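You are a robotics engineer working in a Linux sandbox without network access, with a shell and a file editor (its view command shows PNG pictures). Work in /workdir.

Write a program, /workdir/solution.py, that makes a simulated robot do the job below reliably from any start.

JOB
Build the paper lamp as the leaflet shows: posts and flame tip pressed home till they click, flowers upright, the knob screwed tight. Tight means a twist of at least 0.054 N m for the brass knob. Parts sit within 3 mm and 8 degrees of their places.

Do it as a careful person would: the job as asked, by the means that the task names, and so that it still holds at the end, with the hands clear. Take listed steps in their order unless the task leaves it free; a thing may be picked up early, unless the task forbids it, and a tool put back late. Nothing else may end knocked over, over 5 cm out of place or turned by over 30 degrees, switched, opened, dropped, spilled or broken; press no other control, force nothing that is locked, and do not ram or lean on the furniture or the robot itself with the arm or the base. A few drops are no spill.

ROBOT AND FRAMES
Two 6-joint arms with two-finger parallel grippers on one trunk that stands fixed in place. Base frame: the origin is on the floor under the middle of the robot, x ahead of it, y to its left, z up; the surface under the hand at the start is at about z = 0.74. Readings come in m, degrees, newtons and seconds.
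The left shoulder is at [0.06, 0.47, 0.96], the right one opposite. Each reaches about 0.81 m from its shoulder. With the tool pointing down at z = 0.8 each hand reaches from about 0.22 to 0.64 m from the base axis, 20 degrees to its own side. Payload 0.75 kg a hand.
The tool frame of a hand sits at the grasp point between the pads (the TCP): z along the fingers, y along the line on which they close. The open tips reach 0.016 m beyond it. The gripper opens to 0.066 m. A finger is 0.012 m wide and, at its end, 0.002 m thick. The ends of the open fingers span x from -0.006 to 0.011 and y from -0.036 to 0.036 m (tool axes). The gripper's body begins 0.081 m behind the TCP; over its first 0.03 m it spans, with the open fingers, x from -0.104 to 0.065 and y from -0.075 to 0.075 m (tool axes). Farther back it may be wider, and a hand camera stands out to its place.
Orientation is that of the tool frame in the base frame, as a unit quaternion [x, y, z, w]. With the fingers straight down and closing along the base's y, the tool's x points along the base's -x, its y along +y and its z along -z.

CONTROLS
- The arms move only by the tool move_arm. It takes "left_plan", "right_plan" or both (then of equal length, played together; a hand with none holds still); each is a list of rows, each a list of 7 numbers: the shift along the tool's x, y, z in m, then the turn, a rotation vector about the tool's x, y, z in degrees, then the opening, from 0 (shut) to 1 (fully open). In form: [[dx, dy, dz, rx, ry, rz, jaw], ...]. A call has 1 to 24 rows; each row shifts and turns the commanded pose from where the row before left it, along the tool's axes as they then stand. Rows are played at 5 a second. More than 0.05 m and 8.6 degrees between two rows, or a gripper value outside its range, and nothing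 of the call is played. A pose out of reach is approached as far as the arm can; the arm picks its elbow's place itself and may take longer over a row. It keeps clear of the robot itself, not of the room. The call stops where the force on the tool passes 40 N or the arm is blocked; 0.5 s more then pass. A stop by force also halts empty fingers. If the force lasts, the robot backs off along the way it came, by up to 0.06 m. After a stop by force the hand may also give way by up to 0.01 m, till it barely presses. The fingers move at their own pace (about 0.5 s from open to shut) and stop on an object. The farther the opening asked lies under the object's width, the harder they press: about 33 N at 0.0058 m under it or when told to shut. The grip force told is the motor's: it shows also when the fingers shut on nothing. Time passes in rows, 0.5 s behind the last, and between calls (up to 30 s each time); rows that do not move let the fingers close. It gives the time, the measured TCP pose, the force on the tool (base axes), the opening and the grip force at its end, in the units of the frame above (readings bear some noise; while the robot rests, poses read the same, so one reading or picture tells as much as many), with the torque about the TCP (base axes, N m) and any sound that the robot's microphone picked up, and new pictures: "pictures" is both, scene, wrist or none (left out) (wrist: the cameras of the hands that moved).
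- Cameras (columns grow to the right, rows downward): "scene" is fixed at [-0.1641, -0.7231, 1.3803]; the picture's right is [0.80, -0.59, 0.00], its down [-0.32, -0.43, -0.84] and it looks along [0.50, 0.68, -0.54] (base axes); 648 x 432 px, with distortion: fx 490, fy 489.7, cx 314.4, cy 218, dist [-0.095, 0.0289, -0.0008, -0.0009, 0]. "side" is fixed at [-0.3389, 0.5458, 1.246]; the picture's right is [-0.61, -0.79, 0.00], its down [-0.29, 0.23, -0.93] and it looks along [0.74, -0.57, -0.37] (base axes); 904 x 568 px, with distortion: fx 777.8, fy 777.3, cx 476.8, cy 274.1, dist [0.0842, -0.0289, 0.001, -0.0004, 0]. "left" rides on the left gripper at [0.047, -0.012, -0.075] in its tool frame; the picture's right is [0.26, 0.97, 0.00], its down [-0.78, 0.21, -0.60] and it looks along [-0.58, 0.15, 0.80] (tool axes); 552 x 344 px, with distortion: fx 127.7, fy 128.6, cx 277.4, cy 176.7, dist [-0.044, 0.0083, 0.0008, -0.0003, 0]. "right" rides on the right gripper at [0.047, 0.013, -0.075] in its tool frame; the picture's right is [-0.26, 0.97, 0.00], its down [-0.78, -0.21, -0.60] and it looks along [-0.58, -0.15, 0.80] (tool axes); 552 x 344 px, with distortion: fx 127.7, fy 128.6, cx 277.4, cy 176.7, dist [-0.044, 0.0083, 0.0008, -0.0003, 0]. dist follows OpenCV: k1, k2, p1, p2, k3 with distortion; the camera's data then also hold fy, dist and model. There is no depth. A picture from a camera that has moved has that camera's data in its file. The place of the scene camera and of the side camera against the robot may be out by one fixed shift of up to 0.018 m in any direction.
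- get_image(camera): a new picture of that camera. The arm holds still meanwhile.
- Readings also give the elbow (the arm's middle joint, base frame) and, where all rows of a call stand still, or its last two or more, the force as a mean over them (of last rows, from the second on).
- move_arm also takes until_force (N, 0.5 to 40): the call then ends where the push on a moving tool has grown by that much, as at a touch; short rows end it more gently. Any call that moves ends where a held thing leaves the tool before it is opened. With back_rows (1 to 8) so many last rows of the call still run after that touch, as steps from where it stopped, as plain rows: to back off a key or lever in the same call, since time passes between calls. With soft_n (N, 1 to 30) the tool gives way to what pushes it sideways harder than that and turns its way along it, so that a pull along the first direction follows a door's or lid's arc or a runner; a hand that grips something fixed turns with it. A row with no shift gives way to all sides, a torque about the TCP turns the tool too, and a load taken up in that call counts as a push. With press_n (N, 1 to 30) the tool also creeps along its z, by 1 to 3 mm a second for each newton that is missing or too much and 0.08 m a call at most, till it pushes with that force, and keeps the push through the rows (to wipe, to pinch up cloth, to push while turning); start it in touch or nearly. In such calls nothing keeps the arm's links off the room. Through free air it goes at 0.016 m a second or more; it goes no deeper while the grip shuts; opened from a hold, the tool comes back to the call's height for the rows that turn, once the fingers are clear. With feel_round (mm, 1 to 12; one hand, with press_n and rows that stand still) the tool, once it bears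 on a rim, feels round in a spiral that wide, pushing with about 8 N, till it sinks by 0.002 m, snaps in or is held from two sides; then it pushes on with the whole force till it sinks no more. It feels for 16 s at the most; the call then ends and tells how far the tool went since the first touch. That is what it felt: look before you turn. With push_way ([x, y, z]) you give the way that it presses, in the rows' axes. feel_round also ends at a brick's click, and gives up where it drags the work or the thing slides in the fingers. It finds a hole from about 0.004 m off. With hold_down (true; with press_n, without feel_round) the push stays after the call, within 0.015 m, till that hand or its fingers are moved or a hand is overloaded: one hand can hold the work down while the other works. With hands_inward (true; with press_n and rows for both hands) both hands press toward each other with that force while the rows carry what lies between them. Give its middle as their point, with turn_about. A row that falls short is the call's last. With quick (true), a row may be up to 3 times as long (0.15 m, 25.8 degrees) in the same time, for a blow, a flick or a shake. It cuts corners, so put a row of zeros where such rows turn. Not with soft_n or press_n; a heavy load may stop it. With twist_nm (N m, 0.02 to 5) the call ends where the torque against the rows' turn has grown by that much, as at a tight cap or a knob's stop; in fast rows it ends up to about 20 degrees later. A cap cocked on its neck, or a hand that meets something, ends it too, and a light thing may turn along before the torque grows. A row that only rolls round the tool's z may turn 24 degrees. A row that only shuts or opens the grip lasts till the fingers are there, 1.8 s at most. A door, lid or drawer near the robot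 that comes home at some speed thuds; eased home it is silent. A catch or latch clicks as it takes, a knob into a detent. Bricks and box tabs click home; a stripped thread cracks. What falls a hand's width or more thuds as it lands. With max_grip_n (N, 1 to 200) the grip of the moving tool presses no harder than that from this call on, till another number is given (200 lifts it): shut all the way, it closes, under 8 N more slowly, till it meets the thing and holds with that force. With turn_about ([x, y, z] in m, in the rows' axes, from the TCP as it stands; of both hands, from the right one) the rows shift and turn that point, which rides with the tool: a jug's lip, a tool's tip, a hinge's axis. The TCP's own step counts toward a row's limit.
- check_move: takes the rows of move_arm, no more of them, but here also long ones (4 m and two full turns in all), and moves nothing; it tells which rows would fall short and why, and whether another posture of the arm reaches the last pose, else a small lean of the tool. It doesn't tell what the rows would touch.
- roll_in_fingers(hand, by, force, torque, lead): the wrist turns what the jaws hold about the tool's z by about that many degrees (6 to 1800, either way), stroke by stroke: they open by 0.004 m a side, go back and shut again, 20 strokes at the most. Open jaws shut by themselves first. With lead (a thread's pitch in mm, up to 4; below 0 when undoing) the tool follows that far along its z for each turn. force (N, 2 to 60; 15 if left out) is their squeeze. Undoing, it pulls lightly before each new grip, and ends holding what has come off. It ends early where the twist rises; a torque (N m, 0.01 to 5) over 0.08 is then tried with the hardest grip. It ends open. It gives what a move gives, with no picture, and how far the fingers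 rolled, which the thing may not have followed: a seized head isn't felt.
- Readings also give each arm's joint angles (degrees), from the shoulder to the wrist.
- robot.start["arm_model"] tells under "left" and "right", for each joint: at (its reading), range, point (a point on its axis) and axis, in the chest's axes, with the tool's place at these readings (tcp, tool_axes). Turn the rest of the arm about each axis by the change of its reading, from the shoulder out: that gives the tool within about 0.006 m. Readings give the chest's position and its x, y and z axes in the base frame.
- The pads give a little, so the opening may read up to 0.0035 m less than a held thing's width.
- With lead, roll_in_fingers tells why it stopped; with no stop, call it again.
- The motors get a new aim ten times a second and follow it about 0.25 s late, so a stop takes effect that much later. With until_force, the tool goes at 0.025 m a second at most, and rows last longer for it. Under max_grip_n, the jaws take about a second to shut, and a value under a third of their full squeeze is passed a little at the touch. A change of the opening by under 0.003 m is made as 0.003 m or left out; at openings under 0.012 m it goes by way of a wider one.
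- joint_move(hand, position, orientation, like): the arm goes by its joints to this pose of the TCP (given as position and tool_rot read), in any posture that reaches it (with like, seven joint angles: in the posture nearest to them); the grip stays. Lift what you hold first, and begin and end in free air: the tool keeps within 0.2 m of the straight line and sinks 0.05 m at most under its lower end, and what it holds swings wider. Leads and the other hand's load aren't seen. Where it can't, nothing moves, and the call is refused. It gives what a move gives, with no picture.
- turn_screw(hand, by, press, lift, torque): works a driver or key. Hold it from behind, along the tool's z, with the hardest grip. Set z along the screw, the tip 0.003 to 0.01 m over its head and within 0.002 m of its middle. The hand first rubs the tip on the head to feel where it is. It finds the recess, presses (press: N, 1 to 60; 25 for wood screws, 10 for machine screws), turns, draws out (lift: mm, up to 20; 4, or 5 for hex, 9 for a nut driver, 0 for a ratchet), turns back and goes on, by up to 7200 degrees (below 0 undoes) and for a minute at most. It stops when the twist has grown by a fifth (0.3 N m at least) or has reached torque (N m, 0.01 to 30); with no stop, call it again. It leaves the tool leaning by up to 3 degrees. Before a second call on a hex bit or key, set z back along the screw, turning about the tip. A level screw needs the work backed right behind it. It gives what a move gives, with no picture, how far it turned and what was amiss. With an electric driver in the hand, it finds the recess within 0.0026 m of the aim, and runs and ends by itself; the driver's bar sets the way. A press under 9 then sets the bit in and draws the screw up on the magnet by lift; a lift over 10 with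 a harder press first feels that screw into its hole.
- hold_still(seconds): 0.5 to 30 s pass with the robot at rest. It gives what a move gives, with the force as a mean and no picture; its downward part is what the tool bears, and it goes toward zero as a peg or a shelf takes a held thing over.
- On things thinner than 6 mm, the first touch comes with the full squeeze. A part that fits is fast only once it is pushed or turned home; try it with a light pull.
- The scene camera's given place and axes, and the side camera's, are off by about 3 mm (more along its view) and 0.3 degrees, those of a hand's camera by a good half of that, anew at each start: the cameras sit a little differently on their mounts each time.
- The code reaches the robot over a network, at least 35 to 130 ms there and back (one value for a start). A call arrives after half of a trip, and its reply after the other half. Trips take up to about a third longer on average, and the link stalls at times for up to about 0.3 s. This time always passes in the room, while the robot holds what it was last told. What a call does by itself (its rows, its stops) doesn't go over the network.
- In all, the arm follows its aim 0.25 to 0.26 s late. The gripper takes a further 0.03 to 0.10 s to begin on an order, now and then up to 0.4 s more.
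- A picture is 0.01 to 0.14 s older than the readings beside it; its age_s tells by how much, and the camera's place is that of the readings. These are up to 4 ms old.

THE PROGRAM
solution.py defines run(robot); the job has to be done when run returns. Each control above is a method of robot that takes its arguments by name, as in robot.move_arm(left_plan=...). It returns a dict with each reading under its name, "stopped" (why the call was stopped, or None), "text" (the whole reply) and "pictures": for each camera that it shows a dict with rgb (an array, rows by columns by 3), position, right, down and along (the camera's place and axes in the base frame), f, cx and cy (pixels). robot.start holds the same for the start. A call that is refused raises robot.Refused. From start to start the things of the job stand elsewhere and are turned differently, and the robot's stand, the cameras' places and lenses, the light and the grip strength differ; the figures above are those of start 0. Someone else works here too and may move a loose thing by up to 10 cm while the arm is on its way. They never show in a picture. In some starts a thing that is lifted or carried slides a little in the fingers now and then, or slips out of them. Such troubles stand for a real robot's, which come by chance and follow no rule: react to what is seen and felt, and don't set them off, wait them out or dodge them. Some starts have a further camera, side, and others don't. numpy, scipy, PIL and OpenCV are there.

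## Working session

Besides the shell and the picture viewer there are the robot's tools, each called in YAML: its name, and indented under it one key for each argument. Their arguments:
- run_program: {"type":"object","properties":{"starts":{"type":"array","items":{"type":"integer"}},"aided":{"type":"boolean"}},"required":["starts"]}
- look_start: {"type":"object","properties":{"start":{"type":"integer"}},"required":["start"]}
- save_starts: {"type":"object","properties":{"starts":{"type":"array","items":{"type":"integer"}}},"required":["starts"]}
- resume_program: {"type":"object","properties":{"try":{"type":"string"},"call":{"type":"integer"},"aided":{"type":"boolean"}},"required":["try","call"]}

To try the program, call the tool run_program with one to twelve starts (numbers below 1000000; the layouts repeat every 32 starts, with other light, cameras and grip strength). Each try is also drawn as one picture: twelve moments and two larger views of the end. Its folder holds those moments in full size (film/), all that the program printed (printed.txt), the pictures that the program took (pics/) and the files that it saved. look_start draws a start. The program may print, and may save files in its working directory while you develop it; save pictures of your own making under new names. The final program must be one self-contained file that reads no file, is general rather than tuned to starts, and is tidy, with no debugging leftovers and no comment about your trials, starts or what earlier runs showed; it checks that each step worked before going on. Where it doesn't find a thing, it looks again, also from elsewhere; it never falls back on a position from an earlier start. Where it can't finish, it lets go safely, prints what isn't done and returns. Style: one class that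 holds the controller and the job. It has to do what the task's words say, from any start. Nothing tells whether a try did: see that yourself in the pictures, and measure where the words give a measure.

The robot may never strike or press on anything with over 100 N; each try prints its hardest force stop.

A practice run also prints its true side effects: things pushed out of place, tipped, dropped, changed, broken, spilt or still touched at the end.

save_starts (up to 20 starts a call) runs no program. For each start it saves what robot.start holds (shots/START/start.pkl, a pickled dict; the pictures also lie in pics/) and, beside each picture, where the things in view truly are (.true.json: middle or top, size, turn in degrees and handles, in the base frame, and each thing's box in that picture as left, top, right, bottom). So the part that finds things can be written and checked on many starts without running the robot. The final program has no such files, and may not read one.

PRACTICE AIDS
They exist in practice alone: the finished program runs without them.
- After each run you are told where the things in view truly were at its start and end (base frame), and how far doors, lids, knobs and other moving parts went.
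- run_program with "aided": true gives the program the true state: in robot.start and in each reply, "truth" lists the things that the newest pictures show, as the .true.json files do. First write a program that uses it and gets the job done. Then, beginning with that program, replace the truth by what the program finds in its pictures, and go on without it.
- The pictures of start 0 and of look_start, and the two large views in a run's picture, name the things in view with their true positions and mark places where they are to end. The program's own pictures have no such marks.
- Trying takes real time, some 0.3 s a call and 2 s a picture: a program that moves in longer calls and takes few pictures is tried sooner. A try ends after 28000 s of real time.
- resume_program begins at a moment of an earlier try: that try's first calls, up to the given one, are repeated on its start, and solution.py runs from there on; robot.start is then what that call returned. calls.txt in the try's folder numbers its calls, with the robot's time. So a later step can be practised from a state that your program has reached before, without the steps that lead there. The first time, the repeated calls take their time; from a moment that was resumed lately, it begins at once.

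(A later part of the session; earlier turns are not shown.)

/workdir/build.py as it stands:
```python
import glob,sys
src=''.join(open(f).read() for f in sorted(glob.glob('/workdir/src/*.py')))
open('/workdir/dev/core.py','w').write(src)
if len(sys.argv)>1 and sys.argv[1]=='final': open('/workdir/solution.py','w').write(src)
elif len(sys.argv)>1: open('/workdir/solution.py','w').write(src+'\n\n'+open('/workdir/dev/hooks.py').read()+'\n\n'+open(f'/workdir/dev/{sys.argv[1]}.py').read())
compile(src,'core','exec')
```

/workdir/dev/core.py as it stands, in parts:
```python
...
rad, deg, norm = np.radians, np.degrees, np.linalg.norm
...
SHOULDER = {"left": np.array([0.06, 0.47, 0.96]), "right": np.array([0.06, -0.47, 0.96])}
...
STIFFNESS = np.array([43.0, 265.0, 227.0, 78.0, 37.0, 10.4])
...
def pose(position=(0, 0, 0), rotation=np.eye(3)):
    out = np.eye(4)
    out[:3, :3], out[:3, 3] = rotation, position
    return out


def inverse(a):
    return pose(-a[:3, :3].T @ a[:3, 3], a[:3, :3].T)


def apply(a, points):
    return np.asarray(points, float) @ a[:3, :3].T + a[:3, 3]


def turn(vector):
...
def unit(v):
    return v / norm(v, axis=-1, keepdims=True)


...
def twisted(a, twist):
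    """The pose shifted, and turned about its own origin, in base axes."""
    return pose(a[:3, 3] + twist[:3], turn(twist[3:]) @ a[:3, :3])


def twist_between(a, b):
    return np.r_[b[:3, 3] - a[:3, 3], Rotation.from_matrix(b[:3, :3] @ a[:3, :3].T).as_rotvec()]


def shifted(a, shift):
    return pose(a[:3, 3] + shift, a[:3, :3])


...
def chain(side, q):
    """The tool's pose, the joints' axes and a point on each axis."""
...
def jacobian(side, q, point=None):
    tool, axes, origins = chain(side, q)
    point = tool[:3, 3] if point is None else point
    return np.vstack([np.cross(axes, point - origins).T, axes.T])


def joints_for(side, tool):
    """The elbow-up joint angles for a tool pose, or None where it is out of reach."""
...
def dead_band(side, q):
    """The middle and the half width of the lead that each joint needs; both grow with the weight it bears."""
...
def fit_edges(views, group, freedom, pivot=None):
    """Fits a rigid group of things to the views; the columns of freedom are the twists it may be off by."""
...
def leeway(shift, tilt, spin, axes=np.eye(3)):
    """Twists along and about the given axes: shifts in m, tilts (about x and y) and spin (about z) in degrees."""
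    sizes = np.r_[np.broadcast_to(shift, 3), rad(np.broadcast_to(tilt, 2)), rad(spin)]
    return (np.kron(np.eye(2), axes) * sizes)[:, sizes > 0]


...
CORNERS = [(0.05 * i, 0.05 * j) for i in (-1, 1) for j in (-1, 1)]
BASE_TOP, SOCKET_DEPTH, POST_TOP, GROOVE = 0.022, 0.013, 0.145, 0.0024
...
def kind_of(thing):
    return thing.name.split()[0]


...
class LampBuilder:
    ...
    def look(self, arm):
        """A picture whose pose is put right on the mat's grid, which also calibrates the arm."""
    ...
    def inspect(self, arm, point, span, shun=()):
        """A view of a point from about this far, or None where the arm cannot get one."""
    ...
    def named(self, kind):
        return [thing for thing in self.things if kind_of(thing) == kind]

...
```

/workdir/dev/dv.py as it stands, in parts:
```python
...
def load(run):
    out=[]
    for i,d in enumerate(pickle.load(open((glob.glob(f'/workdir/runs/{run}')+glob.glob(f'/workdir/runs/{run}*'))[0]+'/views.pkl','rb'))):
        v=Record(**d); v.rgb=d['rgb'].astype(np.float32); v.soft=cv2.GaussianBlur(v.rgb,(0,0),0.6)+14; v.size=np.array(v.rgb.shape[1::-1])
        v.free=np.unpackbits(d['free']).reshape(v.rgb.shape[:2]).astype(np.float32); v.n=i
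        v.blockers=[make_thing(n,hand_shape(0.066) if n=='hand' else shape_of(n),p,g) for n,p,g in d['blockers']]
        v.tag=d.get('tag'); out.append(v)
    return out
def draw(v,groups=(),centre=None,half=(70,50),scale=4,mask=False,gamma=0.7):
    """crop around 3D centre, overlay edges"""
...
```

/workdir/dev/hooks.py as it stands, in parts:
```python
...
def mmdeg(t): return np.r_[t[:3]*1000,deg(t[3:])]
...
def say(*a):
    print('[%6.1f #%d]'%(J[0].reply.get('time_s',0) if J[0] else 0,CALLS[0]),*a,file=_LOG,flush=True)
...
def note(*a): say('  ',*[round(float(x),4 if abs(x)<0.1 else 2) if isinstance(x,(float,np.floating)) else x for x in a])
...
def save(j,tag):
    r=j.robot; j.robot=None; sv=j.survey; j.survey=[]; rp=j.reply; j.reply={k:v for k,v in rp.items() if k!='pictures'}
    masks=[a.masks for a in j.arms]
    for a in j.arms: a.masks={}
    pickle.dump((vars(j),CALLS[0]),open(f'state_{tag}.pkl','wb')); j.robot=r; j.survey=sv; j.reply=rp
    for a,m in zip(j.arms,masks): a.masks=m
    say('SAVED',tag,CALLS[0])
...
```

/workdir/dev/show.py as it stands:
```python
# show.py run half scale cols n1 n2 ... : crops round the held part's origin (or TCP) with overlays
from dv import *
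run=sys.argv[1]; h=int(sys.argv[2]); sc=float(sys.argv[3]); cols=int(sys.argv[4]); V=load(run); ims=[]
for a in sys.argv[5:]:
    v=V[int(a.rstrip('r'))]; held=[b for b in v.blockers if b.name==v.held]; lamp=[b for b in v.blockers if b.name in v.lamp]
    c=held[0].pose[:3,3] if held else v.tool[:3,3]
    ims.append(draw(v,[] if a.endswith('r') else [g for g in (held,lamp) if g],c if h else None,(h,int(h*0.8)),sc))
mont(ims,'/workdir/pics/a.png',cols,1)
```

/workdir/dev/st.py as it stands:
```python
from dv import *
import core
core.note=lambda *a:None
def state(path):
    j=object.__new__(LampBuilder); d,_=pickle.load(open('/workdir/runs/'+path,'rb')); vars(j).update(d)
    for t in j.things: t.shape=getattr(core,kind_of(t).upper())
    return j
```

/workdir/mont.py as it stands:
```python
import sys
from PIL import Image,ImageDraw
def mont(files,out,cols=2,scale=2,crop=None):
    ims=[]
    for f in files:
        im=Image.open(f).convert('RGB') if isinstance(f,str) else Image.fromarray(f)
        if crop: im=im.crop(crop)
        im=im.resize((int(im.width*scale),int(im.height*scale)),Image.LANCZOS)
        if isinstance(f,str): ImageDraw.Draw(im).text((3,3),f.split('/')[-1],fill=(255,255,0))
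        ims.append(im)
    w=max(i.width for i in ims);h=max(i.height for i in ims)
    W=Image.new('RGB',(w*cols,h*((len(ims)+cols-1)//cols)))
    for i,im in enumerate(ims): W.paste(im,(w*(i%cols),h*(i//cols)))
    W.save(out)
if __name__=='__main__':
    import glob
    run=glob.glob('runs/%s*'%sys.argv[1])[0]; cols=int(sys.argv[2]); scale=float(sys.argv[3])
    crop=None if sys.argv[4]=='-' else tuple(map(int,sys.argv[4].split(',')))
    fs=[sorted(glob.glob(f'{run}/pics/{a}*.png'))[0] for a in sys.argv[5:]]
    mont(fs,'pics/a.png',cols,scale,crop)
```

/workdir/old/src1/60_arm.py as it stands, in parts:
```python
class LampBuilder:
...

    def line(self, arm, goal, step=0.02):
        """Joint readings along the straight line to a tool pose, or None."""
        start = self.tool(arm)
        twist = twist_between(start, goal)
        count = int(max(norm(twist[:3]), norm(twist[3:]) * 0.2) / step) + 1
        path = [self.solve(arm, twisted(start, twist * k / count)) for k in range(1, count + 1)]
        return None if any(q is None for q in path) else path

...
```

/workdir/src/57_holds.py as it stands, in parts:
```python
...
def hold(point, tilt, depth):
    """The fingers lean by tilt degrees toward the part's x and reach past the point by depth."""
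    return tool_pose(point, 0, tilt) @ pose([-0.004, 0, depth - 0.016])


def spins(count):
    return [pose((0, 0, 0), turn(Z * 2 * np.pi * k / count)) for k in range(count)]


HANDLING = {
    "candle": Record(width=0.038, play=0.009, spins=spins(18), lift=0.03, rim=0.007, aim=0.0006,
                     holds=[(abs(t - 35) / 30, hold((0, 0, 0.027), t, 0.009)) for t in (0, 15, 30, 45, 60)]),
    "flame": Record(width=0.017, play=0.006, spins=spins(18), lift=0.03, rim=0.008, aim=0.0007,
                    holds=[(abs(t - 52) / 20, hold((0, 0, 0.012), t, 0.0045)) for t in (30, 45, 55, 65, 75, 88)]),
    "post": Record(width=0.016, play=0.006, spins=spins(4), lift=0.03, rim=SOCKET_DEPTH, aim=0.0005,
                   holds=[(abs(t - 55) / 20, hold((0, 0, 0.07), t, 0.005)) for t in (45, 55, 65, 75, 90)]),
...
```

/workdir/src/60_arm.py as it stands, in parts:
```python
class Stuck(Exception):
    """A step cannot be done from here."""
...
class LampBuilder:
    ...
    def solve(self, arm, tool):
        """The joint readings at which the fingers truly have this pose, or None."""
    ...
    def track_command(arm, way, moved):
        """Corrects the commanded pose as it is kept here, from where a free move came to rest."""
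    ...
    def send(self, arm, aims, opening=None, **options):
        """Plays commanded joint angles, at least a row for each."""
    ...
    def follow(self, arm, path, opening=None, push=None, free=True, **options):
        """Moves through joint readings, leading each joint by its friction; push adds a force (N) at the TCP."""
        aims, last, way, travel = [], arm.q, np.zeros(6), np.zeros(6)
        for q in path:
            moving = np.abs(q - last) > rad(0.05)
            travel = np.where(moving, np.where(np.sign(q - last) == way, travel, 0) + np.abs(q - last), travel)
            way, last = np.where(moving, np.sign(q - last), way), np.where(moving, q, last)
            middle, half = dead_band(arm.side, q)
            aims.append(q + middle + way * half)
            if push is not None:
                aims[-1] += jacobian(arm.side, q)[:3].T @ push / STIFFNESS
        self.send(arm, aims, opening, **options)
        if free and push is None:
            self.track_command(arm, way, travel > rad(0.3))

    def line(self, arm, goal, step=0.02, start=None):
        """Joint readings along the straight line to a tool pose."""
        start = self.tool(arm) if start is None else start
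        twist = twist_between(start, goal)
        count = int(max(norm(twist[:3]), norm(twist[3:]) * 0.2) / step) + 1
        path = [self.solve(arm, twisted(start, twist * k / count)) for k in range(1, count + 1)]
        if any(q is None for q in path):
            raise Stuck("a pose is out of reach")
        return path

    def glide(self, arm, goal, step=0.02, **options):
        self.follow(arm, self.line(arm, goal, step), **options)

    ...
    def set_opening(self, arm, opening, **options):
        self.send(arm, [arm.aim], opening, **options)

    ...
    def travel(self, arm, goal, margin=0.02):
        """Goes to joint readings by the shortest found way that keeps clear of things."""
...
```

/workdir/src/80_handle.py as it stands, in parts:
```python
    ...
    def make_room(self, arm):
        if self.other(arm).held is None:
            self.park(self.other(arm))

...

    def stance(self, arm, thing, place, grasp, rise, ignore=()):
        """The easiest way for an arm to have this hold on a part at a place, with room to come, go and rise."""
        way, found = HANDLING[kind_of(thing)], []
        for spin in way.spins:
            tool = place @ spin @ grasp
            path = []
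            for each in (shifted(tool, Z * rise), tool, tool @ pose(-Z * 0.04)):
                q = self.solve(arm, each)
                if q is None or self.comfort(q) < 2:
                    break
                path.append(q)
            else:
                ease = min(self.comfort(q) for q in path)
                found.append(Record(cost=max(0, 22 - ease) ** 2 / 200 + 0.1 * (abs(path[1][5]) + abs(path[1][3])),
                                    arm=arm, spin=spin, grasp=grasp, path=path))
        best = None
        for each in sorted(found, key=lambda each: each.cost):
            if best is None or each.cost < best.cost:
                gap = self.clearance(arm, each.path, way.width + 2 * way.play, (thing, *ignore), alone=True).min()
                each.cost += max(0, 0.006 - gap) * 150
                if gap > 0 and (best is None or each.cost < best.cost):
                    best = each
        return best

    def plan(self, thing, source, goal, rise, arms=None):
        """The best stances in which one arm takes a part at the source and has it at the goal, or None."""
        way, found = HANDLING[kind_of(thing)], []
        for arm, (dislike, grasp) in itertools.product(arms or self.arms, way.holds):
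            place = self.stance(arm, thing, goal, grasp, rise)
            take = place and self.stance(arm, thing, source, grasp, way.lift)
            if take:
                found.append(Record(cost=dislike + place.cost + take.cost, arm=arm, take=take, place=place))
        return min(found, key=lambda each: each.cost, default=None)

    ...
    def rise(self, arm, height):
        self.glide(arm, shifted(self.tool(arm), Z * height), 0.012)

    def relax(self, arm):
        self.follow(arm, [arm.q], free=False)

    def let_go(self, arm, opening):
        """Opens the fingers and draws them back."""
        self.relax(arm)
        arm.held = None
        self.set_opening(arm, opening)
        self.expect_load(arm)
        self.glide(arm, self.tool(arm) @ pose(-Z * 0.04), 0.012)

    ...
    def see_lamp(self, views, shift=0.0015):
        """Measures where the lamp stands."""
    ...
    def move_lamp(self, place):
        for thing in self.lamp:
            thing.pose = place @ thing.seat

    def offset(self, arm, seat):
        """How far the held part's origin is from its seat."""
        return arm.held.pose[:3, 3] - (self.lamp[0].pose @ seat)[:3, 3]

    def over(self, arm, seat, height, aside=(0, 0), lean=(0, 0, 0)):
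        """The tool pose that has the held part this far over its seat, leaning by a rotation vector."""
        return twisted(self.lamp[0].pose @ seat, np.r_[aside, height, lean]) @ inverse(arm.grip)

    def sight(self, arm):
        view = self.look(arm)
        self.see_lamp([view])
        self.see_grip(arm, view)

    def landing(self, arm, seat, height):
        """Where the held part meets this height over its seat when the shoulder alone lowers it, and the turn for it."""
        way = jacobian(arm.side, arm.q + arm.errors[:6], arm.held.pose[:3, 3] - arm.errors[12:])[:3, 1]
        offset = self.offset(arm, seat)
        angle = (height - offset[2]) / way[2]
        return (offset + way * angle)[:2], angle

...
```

```bash
cd /workdir/dev && cat > t43.py <<'E'
from dv import *
M=pickle.load(open('/workdir/runs/018_start14/moves.pkl','rb'))
M=[m for m in M if m['call']>=275]
T=chain('right',M[0]['aim0'])[0]
for m in M:
    T=T@inverse(chain('right',m['aim0'])[0])@chain('right',m['aims'][-1])[0]
    c=joints_for('right',T); mid,half=dead_band('right',m['q'])
    lead=(m['aims'][-1]-m['follow']['path'][-1]-mid)/half
    print(m['call'],'way',np.round(lead).astype(int),'res',deg(c-m['q']-mid-lead*half),'kf',deg(m['aims'][-1]-c),'dq',deg(m['q']-m['q0']))
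print(deg(half),deg(m['q']))
E
python3 t43.py | sed 's/  */ /g'
```

```text
275 way [-1 1 1 -1 -1 1] res [ 0.06 -0.19 0.30 -0.20 -0.28 0.57] kf [ 0.00 0.00 0.00 0.00 -0.00 0.00] dq [-0.24 0.85 0.48 0.10 -1.16 0.50]
276 way [ 1 1 1 -1 -1 1] res [ 0.07 -0.34 -0.17 0.12 0.37 -0.07] kf [ 0.00 0.04 -0.03 0.03 0.02 -0.04] dq [-0.01 0.11 0.50 -0.35 -0.67 0.68]
277 way [ 1 1 1 -1 -1 1] res [ 0.05 -0.21 -0.12 -0.24 0.14 0.49] kf [ 0.00 0.13 0.01 0.02 -0.00 -0.00] dq [ 0.02 -0.21 -0.09 0.37 0.25 -0.60]
278 way [ 1 1 1 -1 -1 1] res [ 0.07 -0.17 -0.68 0.10 0.60 -0.08] kf [-0.01 0.15 -0.05 0.05 0.01 -0.06] dq [-0.01 -0.06 0.62 -0.37 -0.47 0.63]
279 way [ 1 1 1 -1 -1 1] res [ 0.04 -0.15 -0.28 0.02 0.22 0.08] kf [-0.01 0.16 -0.04 0.04 0.00 -0.05] dq [ 0.03 -0.04 -0.40 0.09 0.38 -0.17]
280 way [ 0 1 1 -1 -1 1] res [ 0.01 -0.16 -0.15 -0.22 0.09 0.20] kf [-0.01 0.15 -0.04 0.05 0.00 -0.05] dq [ 0.03 0.01 -0.13 0.23 0.14 -0.12]
282 way [ 0 1 1 -1 -1 1] res [-0.00 -0.03 0.08 0.09 -0.01 -0.02] kf [-0.01 0.15 -0.06 0.06 0.01 -0.07] dq [ 0.01 -0.12 -0.22 -0.32 0.10 0.23]
284 way [ 0 1 0 -1 -1 1] res [ 0.02 -0.29 0.55 -0.38 -0.39 0.67] kf [-0.01 0.13 -0.02 0.05 0.00 -0.05] dq [-0.03 0.29 -0.50 0.47 0.38 -0.70]
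286 way [ 0 1 1 -1 -1 1] res [ 0.01 -0.05 0.10 -0.14 -0.11 0.41] kf [-0.02 0.15 -0.12 0.09 0.03 -0.13] dq [ 0.01 -0.27 0.55 -0.27 -0.31 0.34]
288 way [ 0 1 1 -1 -1 1] res [ 0.01 0.30 -0.28 0.03 0.34 0.20] kf [-0.02 0.12 -0.11 0.08 0.05 -0.15] dq [ 0.00 -0.32 0.36 -0.16 -0.46 0.23]
290 way [ 0 1 1 -1 -1 1] res [ 0.01 -0.22 -0.09 0.19 -0.03 0.27] kf [-0.02 0.03 -0.02 0.08 0.03 -0.14] dq [ 0.00 0.60 -0.28 -0.17 0.39 -0.09]
292 way [ 0 1 1 -1 -1 1] res [ 0.03 -0.02 -0.16 0.30 0.15 -0.32] kf [-0.02 0.07 -0.08 0.09 0.04 -0.16] dq [-0.01 -0.23 0.13 -0.12 -0.19 0.62]
293 way [ 0 -1 -1 1 1 -1] res [ 0.02 0.12 -0.00 -0.31 0.07 0.47] kf [-0.02 0.07 -0.04 0.07 0.03 -0.11] dq [-0.00 -0.65 -0.26 0.89 0.36 -1.41]
294 way [ 0 1 0 -1 -1 1] res [ 0.02 -0.06 -0.01 0.27 0.15 -0.37] kf [-0.02 0.02 -0.01 0.09 0.02 -0.13] dq [ 0.01 0.73 0.04 -0.85 -0.33 1.43]
295 way [ 0 -1 -1 1 1 -1] res [ 0.03 0.11 -0.06 -0.14 0.06 0.35] kf [-0.02 0.04 0.02 0.05 0.01 -0.09] dq [-0.01 -0.69 -0.04 0.70 0.36 -1.34]
296 way [ 0 1 0 -1 -1 1] res [ 0.00 -0.16 -0.01 0.29 0.02 -0.22] kf [-0.03 0.00 0.05 0.05 0.01 -0.10] dq [ 0.04 0.81 -0.01 -0.68 -0.22 1.14]
297 way [ 0 -1 0 1 1 -1] res [ 0.02 -0.22 -0.05 -0.09 -0.20 0.57] kf [-0.03 0.04 0.03 0.02 0.01 -0.08] dq [-0.02 -0.48 -0.01 0.67 0.48 -1.37]
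298 way [ 0 1 0 -1 -1 1] res [ 0.04 -0.51 0.39 -0.15 -0.22 0.47] kf [-0.04 0.07 -0.05 0.02 0.03 -0.14] dq [-0.01 0.76 -0.29 -0.20 -0.27 0.73]
299 way [ 0 -1 1 1 1 -1] res [ 0.07 -0.32 0.46 -0.22 -0.03 0.47] kf [-0.05 0.18 -0.20 0.05 0.05 -0.20] dq [-0.03 -0.80 0.01 0.30 0.07 -0.51]
300 way [ 0 1 1 -1 -1 1] res [ 0.04 -0.59 0.46 -0.34 -0.31 0.45] kf [-0.05 0.20 -0.23 0.05 0.05 -0.22] dq [ 0.03 0.75 0.10 -0.15 0.01 0.60]
301 way [ 0 -1 1 0 0 -1] res [ 0.05 -0.29 0.32 0.06 -0.04 0.40] kf [-0.05 0.29 -0.17 0.07 0.03 -0.19] dq [-0.01 -0.89 0.01 -0.16 0.02 -0.54]
302 way [ 0 1 1 -1 -1 1] res [ 0.08 -0.16 0.16 -0.19 0.00 0.11] kf [-0.05 0.28 -0.18 0.08 0.03 -0.21] dq [-0.02 0.38 0.23 -0.02 -0.31 0.87]
303 way [ 0 -1 -1 1 1 -1] res [ 0.03 -0.19 0.73 -0.25 -0.52 0.89] kf [-0.05 0.27 -0.16 0.08 0.03 -0.20] dq [ 0.04 -0.46 -0.65 0.32 0.79 -1.35]
304 way [ 0 1 1 -1 -1 1] res [ 0.03 0.04 0.27 0.04 -0.14 0.46] kf [-0.06 0.23 -0.19 0.11 0.04 -0.27] dq [ 0.01 0.31 0.55 -0.58 -0.65 1.06]
305 way [-1 1 1 -1 -1 1] res [ 0.02 -0.15 0.39 -0.10 -0.38 0.57] kf [-0.06 0.15 -0.27 0.09 0.10 -0.33] dq [-0.01 0.78 0.13 -0.15 -0.16 0.61]
306 way [-1 -1 1 -1 -1 1] res [ 0.02 -0.10 0.17 0.02 -0.16 0.27] kf [-0.04 0.14 -0.30 0.11 0.14 -0.36] dq [-0.05 -0.32 1.22 -0.47 -0.59 1.00]
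307 way [ 0 1 -1 1 1 -1] res [ 0.06 0.19 -0.14 -0.01 -0.12 0.28] kf [-0.03 0.13 -0.27 0.08 0.15 -0.34] dq [ 0.01 0.93 -3.31 1.17 1.10 -2.37]
308 way [-1 -1 1 -1 -1 1] res [-0.12 -0.05 0.22 -0.11 -0.33 0.11] kf [-0.02 0.05 -0.19 0.07 0.15 -0.32] dq [-0.02 -0.91 1.86 -0.43 -0.45 1.12]
309 way [-1 -1 1 -1 -1 -1] res [ 0.17 0.23 -0.07 -0.21 0.09 0.48] kf [ 0.01 0.04 -0.18 0.08 0.17 -0.30] dq [-0.90 -1.01 1.08 -0.06 -0.91 -0.60]
310 way [ 1 -1 1 -1 1 1] res [-0.20 0.25 -0.35 0.16 -0.08 -0.04] kf [-0.07 -0.01 -0.13 0.08 0.13 -0.31] dq [ 1.52 -0.51 1.26 -0.36 0.83 1.53]
311 way [-1 1 -1 1 1 -1] res [ 0.06 0.09 -0.04 -0.04 -0.07 0.08] kf [ 0.03 -0.07 -0.00 0.05 0.13 -0.23] dq [-0.36 1.28 -1.75 0.35 0.11 -0.46]
312 way [-1 -1 1 0 -1 -1] res [ 0.09 0.21 -0.09 -0.22 0.16 0.37] kf [ 0.03 -0.06 -0.02 0.06 0.13 -0.23] dq [-0.47 -0.67 0.47 0.12 -0.52 -0.62]
313 way [ 1 1 -1 -1 1 1] res [ 0.02 0.24 -0.14 0.06 -0.06 0.11] kf [-0.00 -0.11 0.03 0.06 0.10 -0.22] dq [ 0.52 0.49 -0.41 -0.21 0.54 0.51]
314 way [ 0 -1 1 -1 -1 1] res [-0.01 0.33 -0.21 -0.03 0.11 0.15] kf [-0.01 -0.13 0.03 0.07 0.11 -0.23] dq [-0.01 -0.79 1.71 -0.35 -0.64 0.84]
315 way [ 1 1 -1 1 1 -1] res [-0.10 0.11 -0.13 0.18 -0.03 0.19] kf [-0.01 -0.17 0.07 0.05 0.09 -0.21] dq [ 0.78 1.78 -4.15 1.09 1.88 -2.21]
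316 way [-1 1 -1 -1 -1 1] res [ 0.12 0.16 0.08 0.11 -0.04 0.13] kf [ 0.02 -0.15 0.07 0.03 0.09 -0.21] dq [-1.15 0.98 -0.31 -0.52 -1.15 0.54]
[ 0.15 0.99 0.43 0.23 0.21 0.18] [ 74.20 51.69 63.77 -61.24 63.95 105.46]
```

```bash
cd /workdir && sed -n '1,/SAVED flame/p' runs/016_start14/log.txt | grep "PECK\|press\|down\|heard\|end\|gripped\|take" | cut -c9-130; cd dev; python3 show.py 016_start14 26 8 3 4r 5r 6r 11r 13r 14r
```

```text
#70]    take flame 0.97 65 [-0.01 -0.01 -0.08]
#74]    gripped 0.0165 25.4 [-0.07  0.13 -0.21]
#84] PECK [-0.06  0.10  6.87] [ 0.19  0.13  6.63] [-1.5, 2.8, 7.0]
#89] PECK [-0.15  0.44  6.45] [-0.25  0.22  6.26] [-5.3, 8.4, 8.6]
#97] PECK [-0.34 -0.24  6.29] [-0.18 -0.06  5.87] [-3.9, 5.3, 7.9]
#102] PECK [-0.33  0.74  5.68] [-0.49  0.42  6.02] [-4.3, 9.2, 6.9]
#107] PECK [-0.67  0.77  6.20] [-0.87  0.72  6.13] [-1.8, 2.6, 5.7]
#114] PECK [ 0.06 -0.11  6.25] [ 0.15  0.18  6.21] [-2.2, 2.3, 5.2]
#119] PECK [-0.26  0.60  6.29] [-0.42  0.66  6.30] [-2.9, 3.7, 6.8]
#126] PECK [-0.78  0.73  6.24] [-0.78  0.50  6.48] [0.0, -0.3, 5.0]
#127] down [ 1.63 -1.04  5.55] [-2.2, 0.7, 10.1]
#128] press 4 [ 1.60 -0.94  5.13] [-0.1, -2.9, 3.6] None
#129] press 8 [ 1.61 -0.84  5.13] [-1.8, 3.2, 7.3] None
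#130] press 12 [ 1.61 -0.84  5.13] [1.1, -1.9, 11.0] None
#131] press 16 [ 1.47 -0.66  4.21] [-0.5, 2.3, 13.7] None
#132]    !! move_arm None ['heard: snap']
#132] press 20 [ 1.31 -0.28  0.30] [2.2, -5.1, 14.7] None
#133] press 25 [ 0.38 -0.17 -0.82] [1.0, -4.2, 22.9] None
#135] end [ 0.68  0.08 -0.01]
```

View /workdir/pics/a.png

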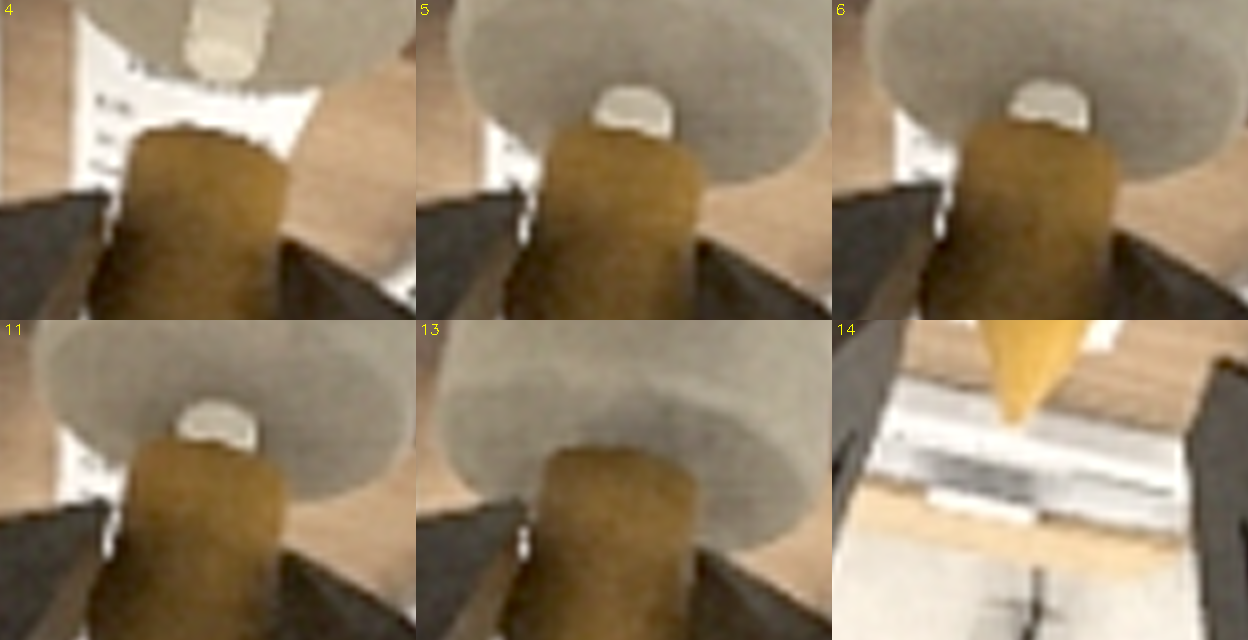

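```bash
cd /workdir && python3 - <<'E'
p='src/60_arm.py'; s=open(p).read()
s=s.replace('''            if push is not None:
                aims[-1] += jacobian(arm.side, q)[:3].T @ push / STIFFNESS
''','''            if push is not None:
                torque = jacobian(arm.side, q)[:3].T @ push
                aims[-1] += torque / STIFFNESS + (way == 0) * np.clip(torque / STIFFNESS, -half, half)
''')
s=s.replace('''    def line(self, arm, goal''','''    def creep(self, arm, tools, free=True):
        """Follows near tool poses closely: each joint first backs up, so that its friction lies on a known side."""
        path = self.through(arm, tools)
        way, (middle, half) = np.where(path[-1] < path[0], -1, 1), dead_band(arm.side, path[0])
        self.send(arm, [path[0] + middle - way * (half + rad(0.25))] * 3 + [q + middle + way * half for q in path])
        if free:
            self.track_command(arm, way, np.full(6, True))

    def through(self, arm, tools):
        path = [self.solve(arm, tool) for tool in tools]
        if any(q is None for q in path):
            raise Stuck("a pose is out of reach")
        return path

    def line(self, arm, goal''')
s=s.replace('''        path = [self.solve(arm, twisted(start, twist * k / count)) for k in range(1, count + 1)]
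        if any(q is None for q in path):
            raise Stuck("a pose is out of reach")
        return path
''','''        return self.through(arm, [twisted(start, twist * k / count) for k in range(1, count + 1)])
''')
s=s.replace("def line(self, arm, goal, step=0.02, start=None):","def line(self, arm, goal, step=0.02):").replace("start = self.tool(arm) if start is None else start","start = self.tool(arm)")
open(p,'w').write(s)

p='src/80_handle.py'; s=open(p).read()
s=s.replace('''    def stance(self, arm, thing, place, grasp, rise, ignore=()):''','''    def stance(self, arm, thing, way, place, grasp, rise):''')
s=s.replace('''        way, found = HANDLING[kind_of(thing)], []
        for spin in way.spins:''','''        found = []
        for spin in way.spins:''')
s=s.replace("(thing, *ignore), alone=True","[thing], alone=True")
s=s.replace("self.stance(arm, thing, goal, grasp, rise)","self.stance(arm, thing, way, goal, grasp, rise)").replace("self.stance(arm, thing, source, grasp, way.lift)","self.stance(arm, thing, way, source, grasp, way.lift)")
a=s.index("    def landing(")
s=s[:a]+'''    def height(self, arm, seat):
        return self.offset(arm, seat)[2]

    def lower(self, arm, seat, top, bottom, aside, lean, free):
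        """Lowers the held part over its seat, from one height to another."""
        heights = np.linspace(top, bottom, int((top - bottom) / 0.002) + 2)
        self.creep(arm, [self.over(arm, seat, height, aside, lean) for height in heights], free)
        note("lower", 1e3 * (self.offset(arm, seat) - [*aside, bottom]), self.reply[arm.side + "_contact_force"])

    def enter(self, arm, seat, way):
        """Finds the mouth of the seat: leaning, the part dips its lowest corner in and slides home along it."""
        outward = (self.lamp[0].pose @ seat)[:3, 3] - SHOULDER[arm.side] - arm.errors[12:]
        corners = [self.lamp[0].pose[:3, :3] @ unit(np.array([*corner, 0])) for corner in CORNERS]
        toward = max(corners, key=lambda corner: corner @ outward)
        lean, clear = np.cross(Z, toward) * rad(way.lean), way.rim + 0.005
        for attempt in range(12):
            aside = self.random.normal(size=2) * min(attempt, 4) * 0.0003 - toward[:2] * way.lead
            self.lower(arm, seat, clear + 0.004, clear, aside, lean, True)
            self.sight(arm)
            self.lower(arm, seat, clear, way.rim - 0.003, aside, lean, False)
            for force in (0, 1, 2, 3):
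                if self.height(arm, seat) < way.inside:
                    break
                goal = self.over(arm, seat, way.rim - 0.004, aside + 1.6 * toward[:2] * way.lead, lean)
                self.glide(arm, goal, 0.002, push=force * (toward * way.lead * 400 - Z))
                note("slide", 1e3 * self.offset(arm, seat), self.reply[arm.side + "_contact_force"])
            self.sight(arm)
            if self.height(arm, seat) < way.inside:
                return
            self.rise(arm, 0.008)
        raise Stuck("the %s does not find its seat" % arm.held.name)

    def press(self, arm, goal, forces, travel):
        """Pushes down toward a tool pose, ever harder; True at a click, False where the hand slides on too far."""
        for force in forces:
            here = self.tool(arm)
            self.follow(arm, self.through(arm, [shifted(goal, Z * (here[2, 3] - goal[2, 3]))]), push=-Z * force)
            note("press", force, 1e3 * (self.tool(arm)[:3, 3] - goal[:3, 3]), self.reply[arm.side + "_contact_force"])
            if self.heard_click() or self.tool(arm)[2, 3] < goal[2, 3] - travel:
                break
        clicked = self.heard_click()
        self.relax(arm)
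        return clicked

    def heard_click(self):
        return any(line.startswith("heard") and ("snap" in line or "click" in line)
                   for line in self.reply["text"].splitlines())
'''
open(p,'w').write(s)

p='src/57_holds.py'; s=open(p).read()
s=s.replace("lift=0.03, rim=0.007, aim=0.0006,","lift=0.03,\n                     rim=0.0065, inside=0.0035, lean=4, lead=0.0012,")
s=s.replace("lift=0.03, rim=0.008, aim=0.0007,","lift=0.03,\n                    rim=0.0085, inside=0.0073, lean=0, lead=0.0,")
s=s.replace("lift=0.03, rim=SOCKET_DEPTH, aim=0.0005,","lift=0.03,\n                   rim=SOCKET_DEPTH, inside=SOCKET_DEPTH - 0.003, lean=6, lead=0.0017,")
s+='''PRESSING = {
    "post": Record(width=0.008, play=0.009, spins=spins(4),
                   holds=[(t / 30, hold((0, 0, POST_TOP + 0.0015 + t / 13000), t, 0)) for t in (0, 15, 30, 45, 60, 75)]),
    "flame": Record(width=0.016, play=0.006, spins=spins(18),
                    holds=[(t / 30, hold((0, 0, 0.02), t, 0.003)) for t in (0, 15, 30, 45, 60, 75)])}
'''
open(p,'w').write(s)
E
cat > dev/e8.py <<'E'
RESUME='018_start14/state_held.pkl'
@guarded
def run(j):
    arm=j.right; th=arm.held; way=HANDLING['post']
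    for t in j.named('post'):
        if hasattr(t,'seat'): t.seat[2,3]=0.009
    seat=min((pose([-.05,.05,.009])@s for s in way.spins),key=lambda s:norm(twist_between(j.lamp[0].pose@s,th.pose)))
    j.enter(arm,seat,way)
    j.glide(arm,j.over(arm,seat,0.002),0.003,push=-Z*1.0); say('down',j.offset(arm,seat)*1e3)
    say('click',j.press(arm,j.over(arm,seat,0),range(4,30,3),0.004)); j.sight(arm); say('end',j.offset(arm,seat)*1e3)
    j.let_go(arm,way.width+2*way.play); th.seat=seat; j.lamp.append(th); j.move_lamp(j.lamp[0].pose)
    th=j.named('post')[1]; way=PRESSING['post']
    st=[(d+s.cost,s) for a in j.arms for d,g in way.holds for s in [j.stance(a,th,way,th.pose,g,0.01)] if s]
    s=min(st,key=lambda e:e[0])[1]; arm=s.arm; say('top',arm.side,deg(s.path[1]),deg(np.arccos(-s.grasp[2,2])))
    j.make_room(arm); j.set_opening(arm,way.width+2*way.play); j.travel(arm,s.path[2]); v=j.look(arm); j.see_lamp([v])
    f=fit_edges([v],[th],leeway(0.0003,1.5,0.5)); say('post',f.quality,mmdeg(twist_between(th.pose,f.pose)))
    tool=f.pose@s.spin@s.grasp
    j.glide(arm,tool@pose(-Z*0.012)); j.creep(arm,[tool@pose(-Z*h) for h in (0.01,0.007,0.004,0.002,0)]); j.set_opening(arm,0.0); say('width',arm.width)
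    say('click',j.press(arm,th.pose@s.spin@s.grasp,range(4,34,3),0.008))
    j.let_go(arm,way.width+2*way.play)
    for a in j.arms:
        j.make_room(a); vs=[]
        for k in range(3):
            v=j.inspect(a,[0,0,0.87],0.16,vs); vs+=[v] if v else []
        j.see_lamp(vs)
        for t in j.named('post'):
            f=fit_edges(vs,[t],leeway(0.0005,0.6,2)); say(t.name,round(f.quality,2),'foot',(inverse(j.lamp[0].pose)@f.pose)[:3,3]*1e3,'top',apply(inverse(j.lamp[0].pose)@f.pose,[0,0,POST_TOP])*1e3,'yaw',round(deg(twist_between(t.pose,f.pose)[5]),1))
    save(j,'posts')
E
python3 build.py e8; sed -n 273,275p runs/018_start14/calls.txt
```

```text
273 315.4 s move_arm
274 315.5 s get_image
275 316.7 s move_arm
```

resume_program:
  try: "018_start14"
  call: 274

```text
start 14: the program ran to its end; ended at 382 s after 61 calls; force stops 0; side effects: none; picture: runs/019_start14/film.png
truly, at the start (base frame, m): battery candle middle [0.31, 0.079, 0.773], turned 41.0 degrees; paper pane middle [0.435, 0.135, 0.815], turned 0.0 degrees; paper pane middle [0.435, 0.183, 0.815], turned 0.0 degrees; paper pane middle [0.435, 0.231, 0.815], turned 0.0 degrees; paper pane middle [0.435, 0.279, 0.815], turned 0.0 degrees; lattice lid middle [0.429, -0.436, 0.758], turned 9.0 degrees; flame tip middle [0.339, 0.252, 0.757], turned -89.0 degrees; grooved post middle [0.295, -0.189, 0.766], turned -149.0 degrees; grooved post middle [0.343, -0.189, 0.766], turned -149.0 degrees; grooved post middle [0.391, -0.189, 0.766], turned -149.0 degrees; grooved post middle [0.439, -0.189, 0.766], turned -149.0 degrees; brass knob middle [0.317, 0.0, 0.759], turned 122.0 degrees; wind-up radio crank middle [0.44, 0.553, 0.839], turned to -0.0 degrees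 (shut 0.0, open 360.0); lamp base middle [0.42, 0.0, 0.762], turned -90.0 degrees; fifty yen coin middle [0.555, 0.348, 0.745], turned -31.0 degrees; fifty yen coin middle [0.561, 0.312, 0.745], turned 141.0 degrees
truly, at the end (base frame, m): battery candle middle [0.421, 0.002, 0.795], turned 84.0 degrees; paper pane middle [0.435, 0.135, 0.815], turned 0.0 degrees; paper pane middle [0.435, 0.183, 0.815], turned 0.0 degrees; paper pane middle [0.435, 0.231, 0.815], turned 0.0 degrees; paper pane middle [0.435, 0.279, 0.815], turned 0.0 degrees; lattice lid middle [0.429, -0.436, 0.758], turned 9.0 degrees; flame tip middle [0.421, 0.002, 0.829], turned -153.0 degrees; grooved post middle [0.371, -0.049, 0.834], turned 3.0 degrees; grooved post middle [0.47, 0.052, 0.834], turned 91.0 degrees; grooved post middle [0.471, -0.048, 0.834], turned 90.0 degrees; grooved post middle [0.37, 0.051, 0.834], turned 2.0 degrees; brass knob middle [0.317, 0.0, 0.759], turned 122.0 degrees; lamp base middle [0.42, 0.002, 0.762], turned -89.0 degrees; grey craft board middle [0.385, 0.0, 0.758], turned -90.0 degrees; calculator plus button middle [0.541, 0.109, 0.756], slid to -0.0 (shut 0.0, open 0.002); calculator minus button middle [0.566, 0.109, 0.756], slid to -0.0 (shut 0.0, open 0.002)
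truly, parts that move: wind-up radio crank turns from 0 (shut) to 360 (open) degrees: -0 at the start, -0 to -0 on the way, -0 at the end; cash box left dial turns from 0 (shut) to 324 (open) degrees: 0 at the start, 0 to 0 on the way, 0 at the end; calculator plus button slides from 0 (shut) to 2 (open) mm: -0 at the start, -0 to -0 on the way, -0 at the end; calculator equals button slides from 0 (shut) to 2 (open) mm: -0 at the start, -0 to -0 on the way, -0 at the end; washers drawer slides from 0 (shut) to 95 (open) mm: 0 at the start, 0 to 0 on the way, 0 at the end; spares drawer slides from 0 (shut) to 95 (open) mm: 0 at the start, 0 to 0 on the way, 0 at the end; cells drawer slides from 0 (shut) to 95 (open) mm: -0 at the start, -0 to -0 on the way, -0 at the end; calculator minus button slides from 0 (shut) to 2 (open) mm: -0 at the start, -0 to -0 on the way, -0 at the end
```

```bash
cd /workdir && grep -v " look " runs/019_start14/log.txt | cut -c9-150 | head -100
```

```text
#276]    lower [ 0.48  0.65  1.28] [-0.4, 1.3, 4.2]
#277]    lamp 0.88 1207 [   0.81    0.67  748.16] 0.11 [ 0.08  0.07  0.30  0.59  0.58  0.10]
#277]    grip 0.8 0.8  [-0.10 -0.12  0.21]
#279]    lower [ 0.42  0.84  2.26] [0.5, 1.4, 4.3]
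#280]    slide [ 0.04  0.62  9.49] [-4.7, -11.4, 2.3]
#281]    lamp 0.85 1043 [   0.82    0.68  748.15] 0.094 [ 0.08  0.08  0.29  0.64  0.60  0.11]
#281]    grip 0.8 0.8  [-0.01 -0.61  0.26]
#283] down [ 0.13 -0.35  1.70]
#284]    press 4 [-0.34 -0.66  0.81] [-2.2, -9.8, 7.2]
#285]    press 7 [-0.40  0.54  0.49] [-2.8, -7.1, 11.3]
#286]    press 10 [-0.20  0.72  0.40] [-1.6, -6.6, 14.3]
#287]    press 13 [-0.11  0.94  0.29] [-2.1, -4.0, 15.8]
#288]    !! move_arm None ['heard: snap']
#288]    press 16 [ 0.08  0.93 -0.81] [-0.8, 3.2, 18.3]
#289] click True
#290]    lamp 0.86 889 [   0.73    0.87  748.20] 0.0683 [ 0.09  0.08  0.27  0.62  0.66  0.12]
#290]    grip 0.82 0.82  [ 0.03 -0.92  0.34]
#290] end [ 0.63  0.01 -0.46]
#293] top left [ 49.49  44.17  49.62 -11.47  76.59  49.11] 14.999999999999996
#299]    lamp 0.81 1554 [   1.19    0.67  747.72] -0.0714 [ 0.08  0.08  0.59  0.55  0.53  0.11]
#299] post 0.7515378843051933 [ 0.00  0.01 -0.01 -0.33  0.16  0.10]
#303] width 0.0151
#304]    press 4 [ 0.21  1.25 -0.80] [-8.2, 11.3, 3.1]
#305]    press 7 [-1.47  0.03 -0.99] [-4.3, 5.2, 7.6]
#306]    press 10 [-1.64  0.62 -1.43] [-1.9, 2.0, 12.9]
#307]    press 13 [-1.21 -0.12 -1.81] [-6.7, 5.4, 14.0]
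#308]    press 16 [-3.52  2.58 -2.43] [5.4, -7.5, 10.9]
#309]    press 19 [-1.43  0.82 -2.52] [-7.7, 9.2, 18.4]
#310]    press 22 [-3.60  2.97 -3.02] [3.9, -6.1, 18.3]
#311]    !! move_arm None ['heard: snap']
#311]    press 25 [ -5.67   0.94 -23.45] [3.8, -5.2, 14.4]
#312] click True
#324]    lamp 0.84 5993 [   0.54    1.82  748.00] 0.71 [ 0.04  0.05  0.29  0.24  0.22  0.04]
#324] post 0 0.89 foot [-49.87 -49.93   8.92] top [-49.85 -49.97 153.92] yaw 2.8
#324] post 1 0.8 foot [ 49.93  49.82   8.87] top [  50.05   49.91  153.87] yaw -0.2
#324] post 2 0.77 foot [ 50.03 -50.00   8.93] top [ 49.94 -49.99 153.93] yaw -0.6
#324] post 3 0.82 foot [-49.97  50.03   9.03] top [-49.96  50.03 154.03] yaw -0.8
#335]    lamp 0.79 5971 [   0.62    1.93  747.63] 0.62 [ 0.05  0.05  0.30  0.25  0.23  0.04]
#335] post 0 0.8 foot [-49.91 -50.00   8.95] top [-49.84 -49.99 153.95] yaw 2.0
#335] post 1 0.71 foot [ 50.15  50.24   8.69] top [  50.62   50.28  153.69] yaw 1.6
#335] post 2 0.73 foot [ 50.08 -49.96   8.86] top [ 50.77 -49.97 153.86] yaw -0.1
#335] post 3 0.87 foot [-49.96  50.07   9.02] top [-50.08  50.03 154.02] yaw -0.8
#335] SAVED posts 335
```

```bash
cd /workdir/dev && cat > t44.py <<'E'
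from st import *
j=state('019_start14/state_posts.pkl')
way=HANDLING['pane']
for k in range(4):
    seat=pose((0,0,0),turn(Z*k*np.pi/2))@pose([0,0.05,BASE_TOP]); th=j.named('pane')[k]
    goal=j.lamp[0].pose@seat
    for arm in j.arms:
        out=[]
        for d,g in way.holds:
            s=j.stance(arm,th,way,goal,g,0.145); t=j.stance(arm,th,way,th.pose,g,0.04)
            out.append('%s/%s'%('--' if s is None else '%.1f'%s.cost,'--' if t is None else '%.1f'%t.cost))
        print(k,goal[:2,3],arm.side,out)
E
python3 t44.py; cd ..; python3 - <<'E'
import sys; sys.path.insert(0,'dev')
from dv import *
V=load('019_start14')
ims=[draw(v,[],[0,0,0.87],(110,90),3) for v in V[-6:]]
mont(ims,'/workdir/pics/a.png',3,1)
E
```

```text
0 [ 0.00  0.05] left ['--/0.1', '0.1/0.1', '0.3/0.2', '0.9/0.3', '1.0/0.4']
0 [ 0.00  0.05] right ['--/--', '--/--', '--/--', '2.8/--', '1.0/--']
1 [-0.05  0.00] left ['--/0.1', '0.1/0.1', '0.2/0.2', '0.9/0.3', '--/0.4']
1 [-0.05  0.00] right ['--/--', '0.1/--', '0.2/--', '0.9/--', '1.1/--']
2 [ 0.00 -0.05] left ['--/0.1', '--/0.1', '--/0.2', '2.7/0.3', '1.0/0.4']
2 [ 0.00 -0.05] right ['--/--', '0.1/--', '0.3/--', '0.9/--', '1.0/--']
3 [ 0.05  0.00] left ['--/0.1', '--/0.1', '0.7/0.4', '0.9/0.5', '--/0.9']
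3 [ 0.05  0.00] right ['--/--', '--/--', '1.6/--', '0.9/--', '1.0/--']
```

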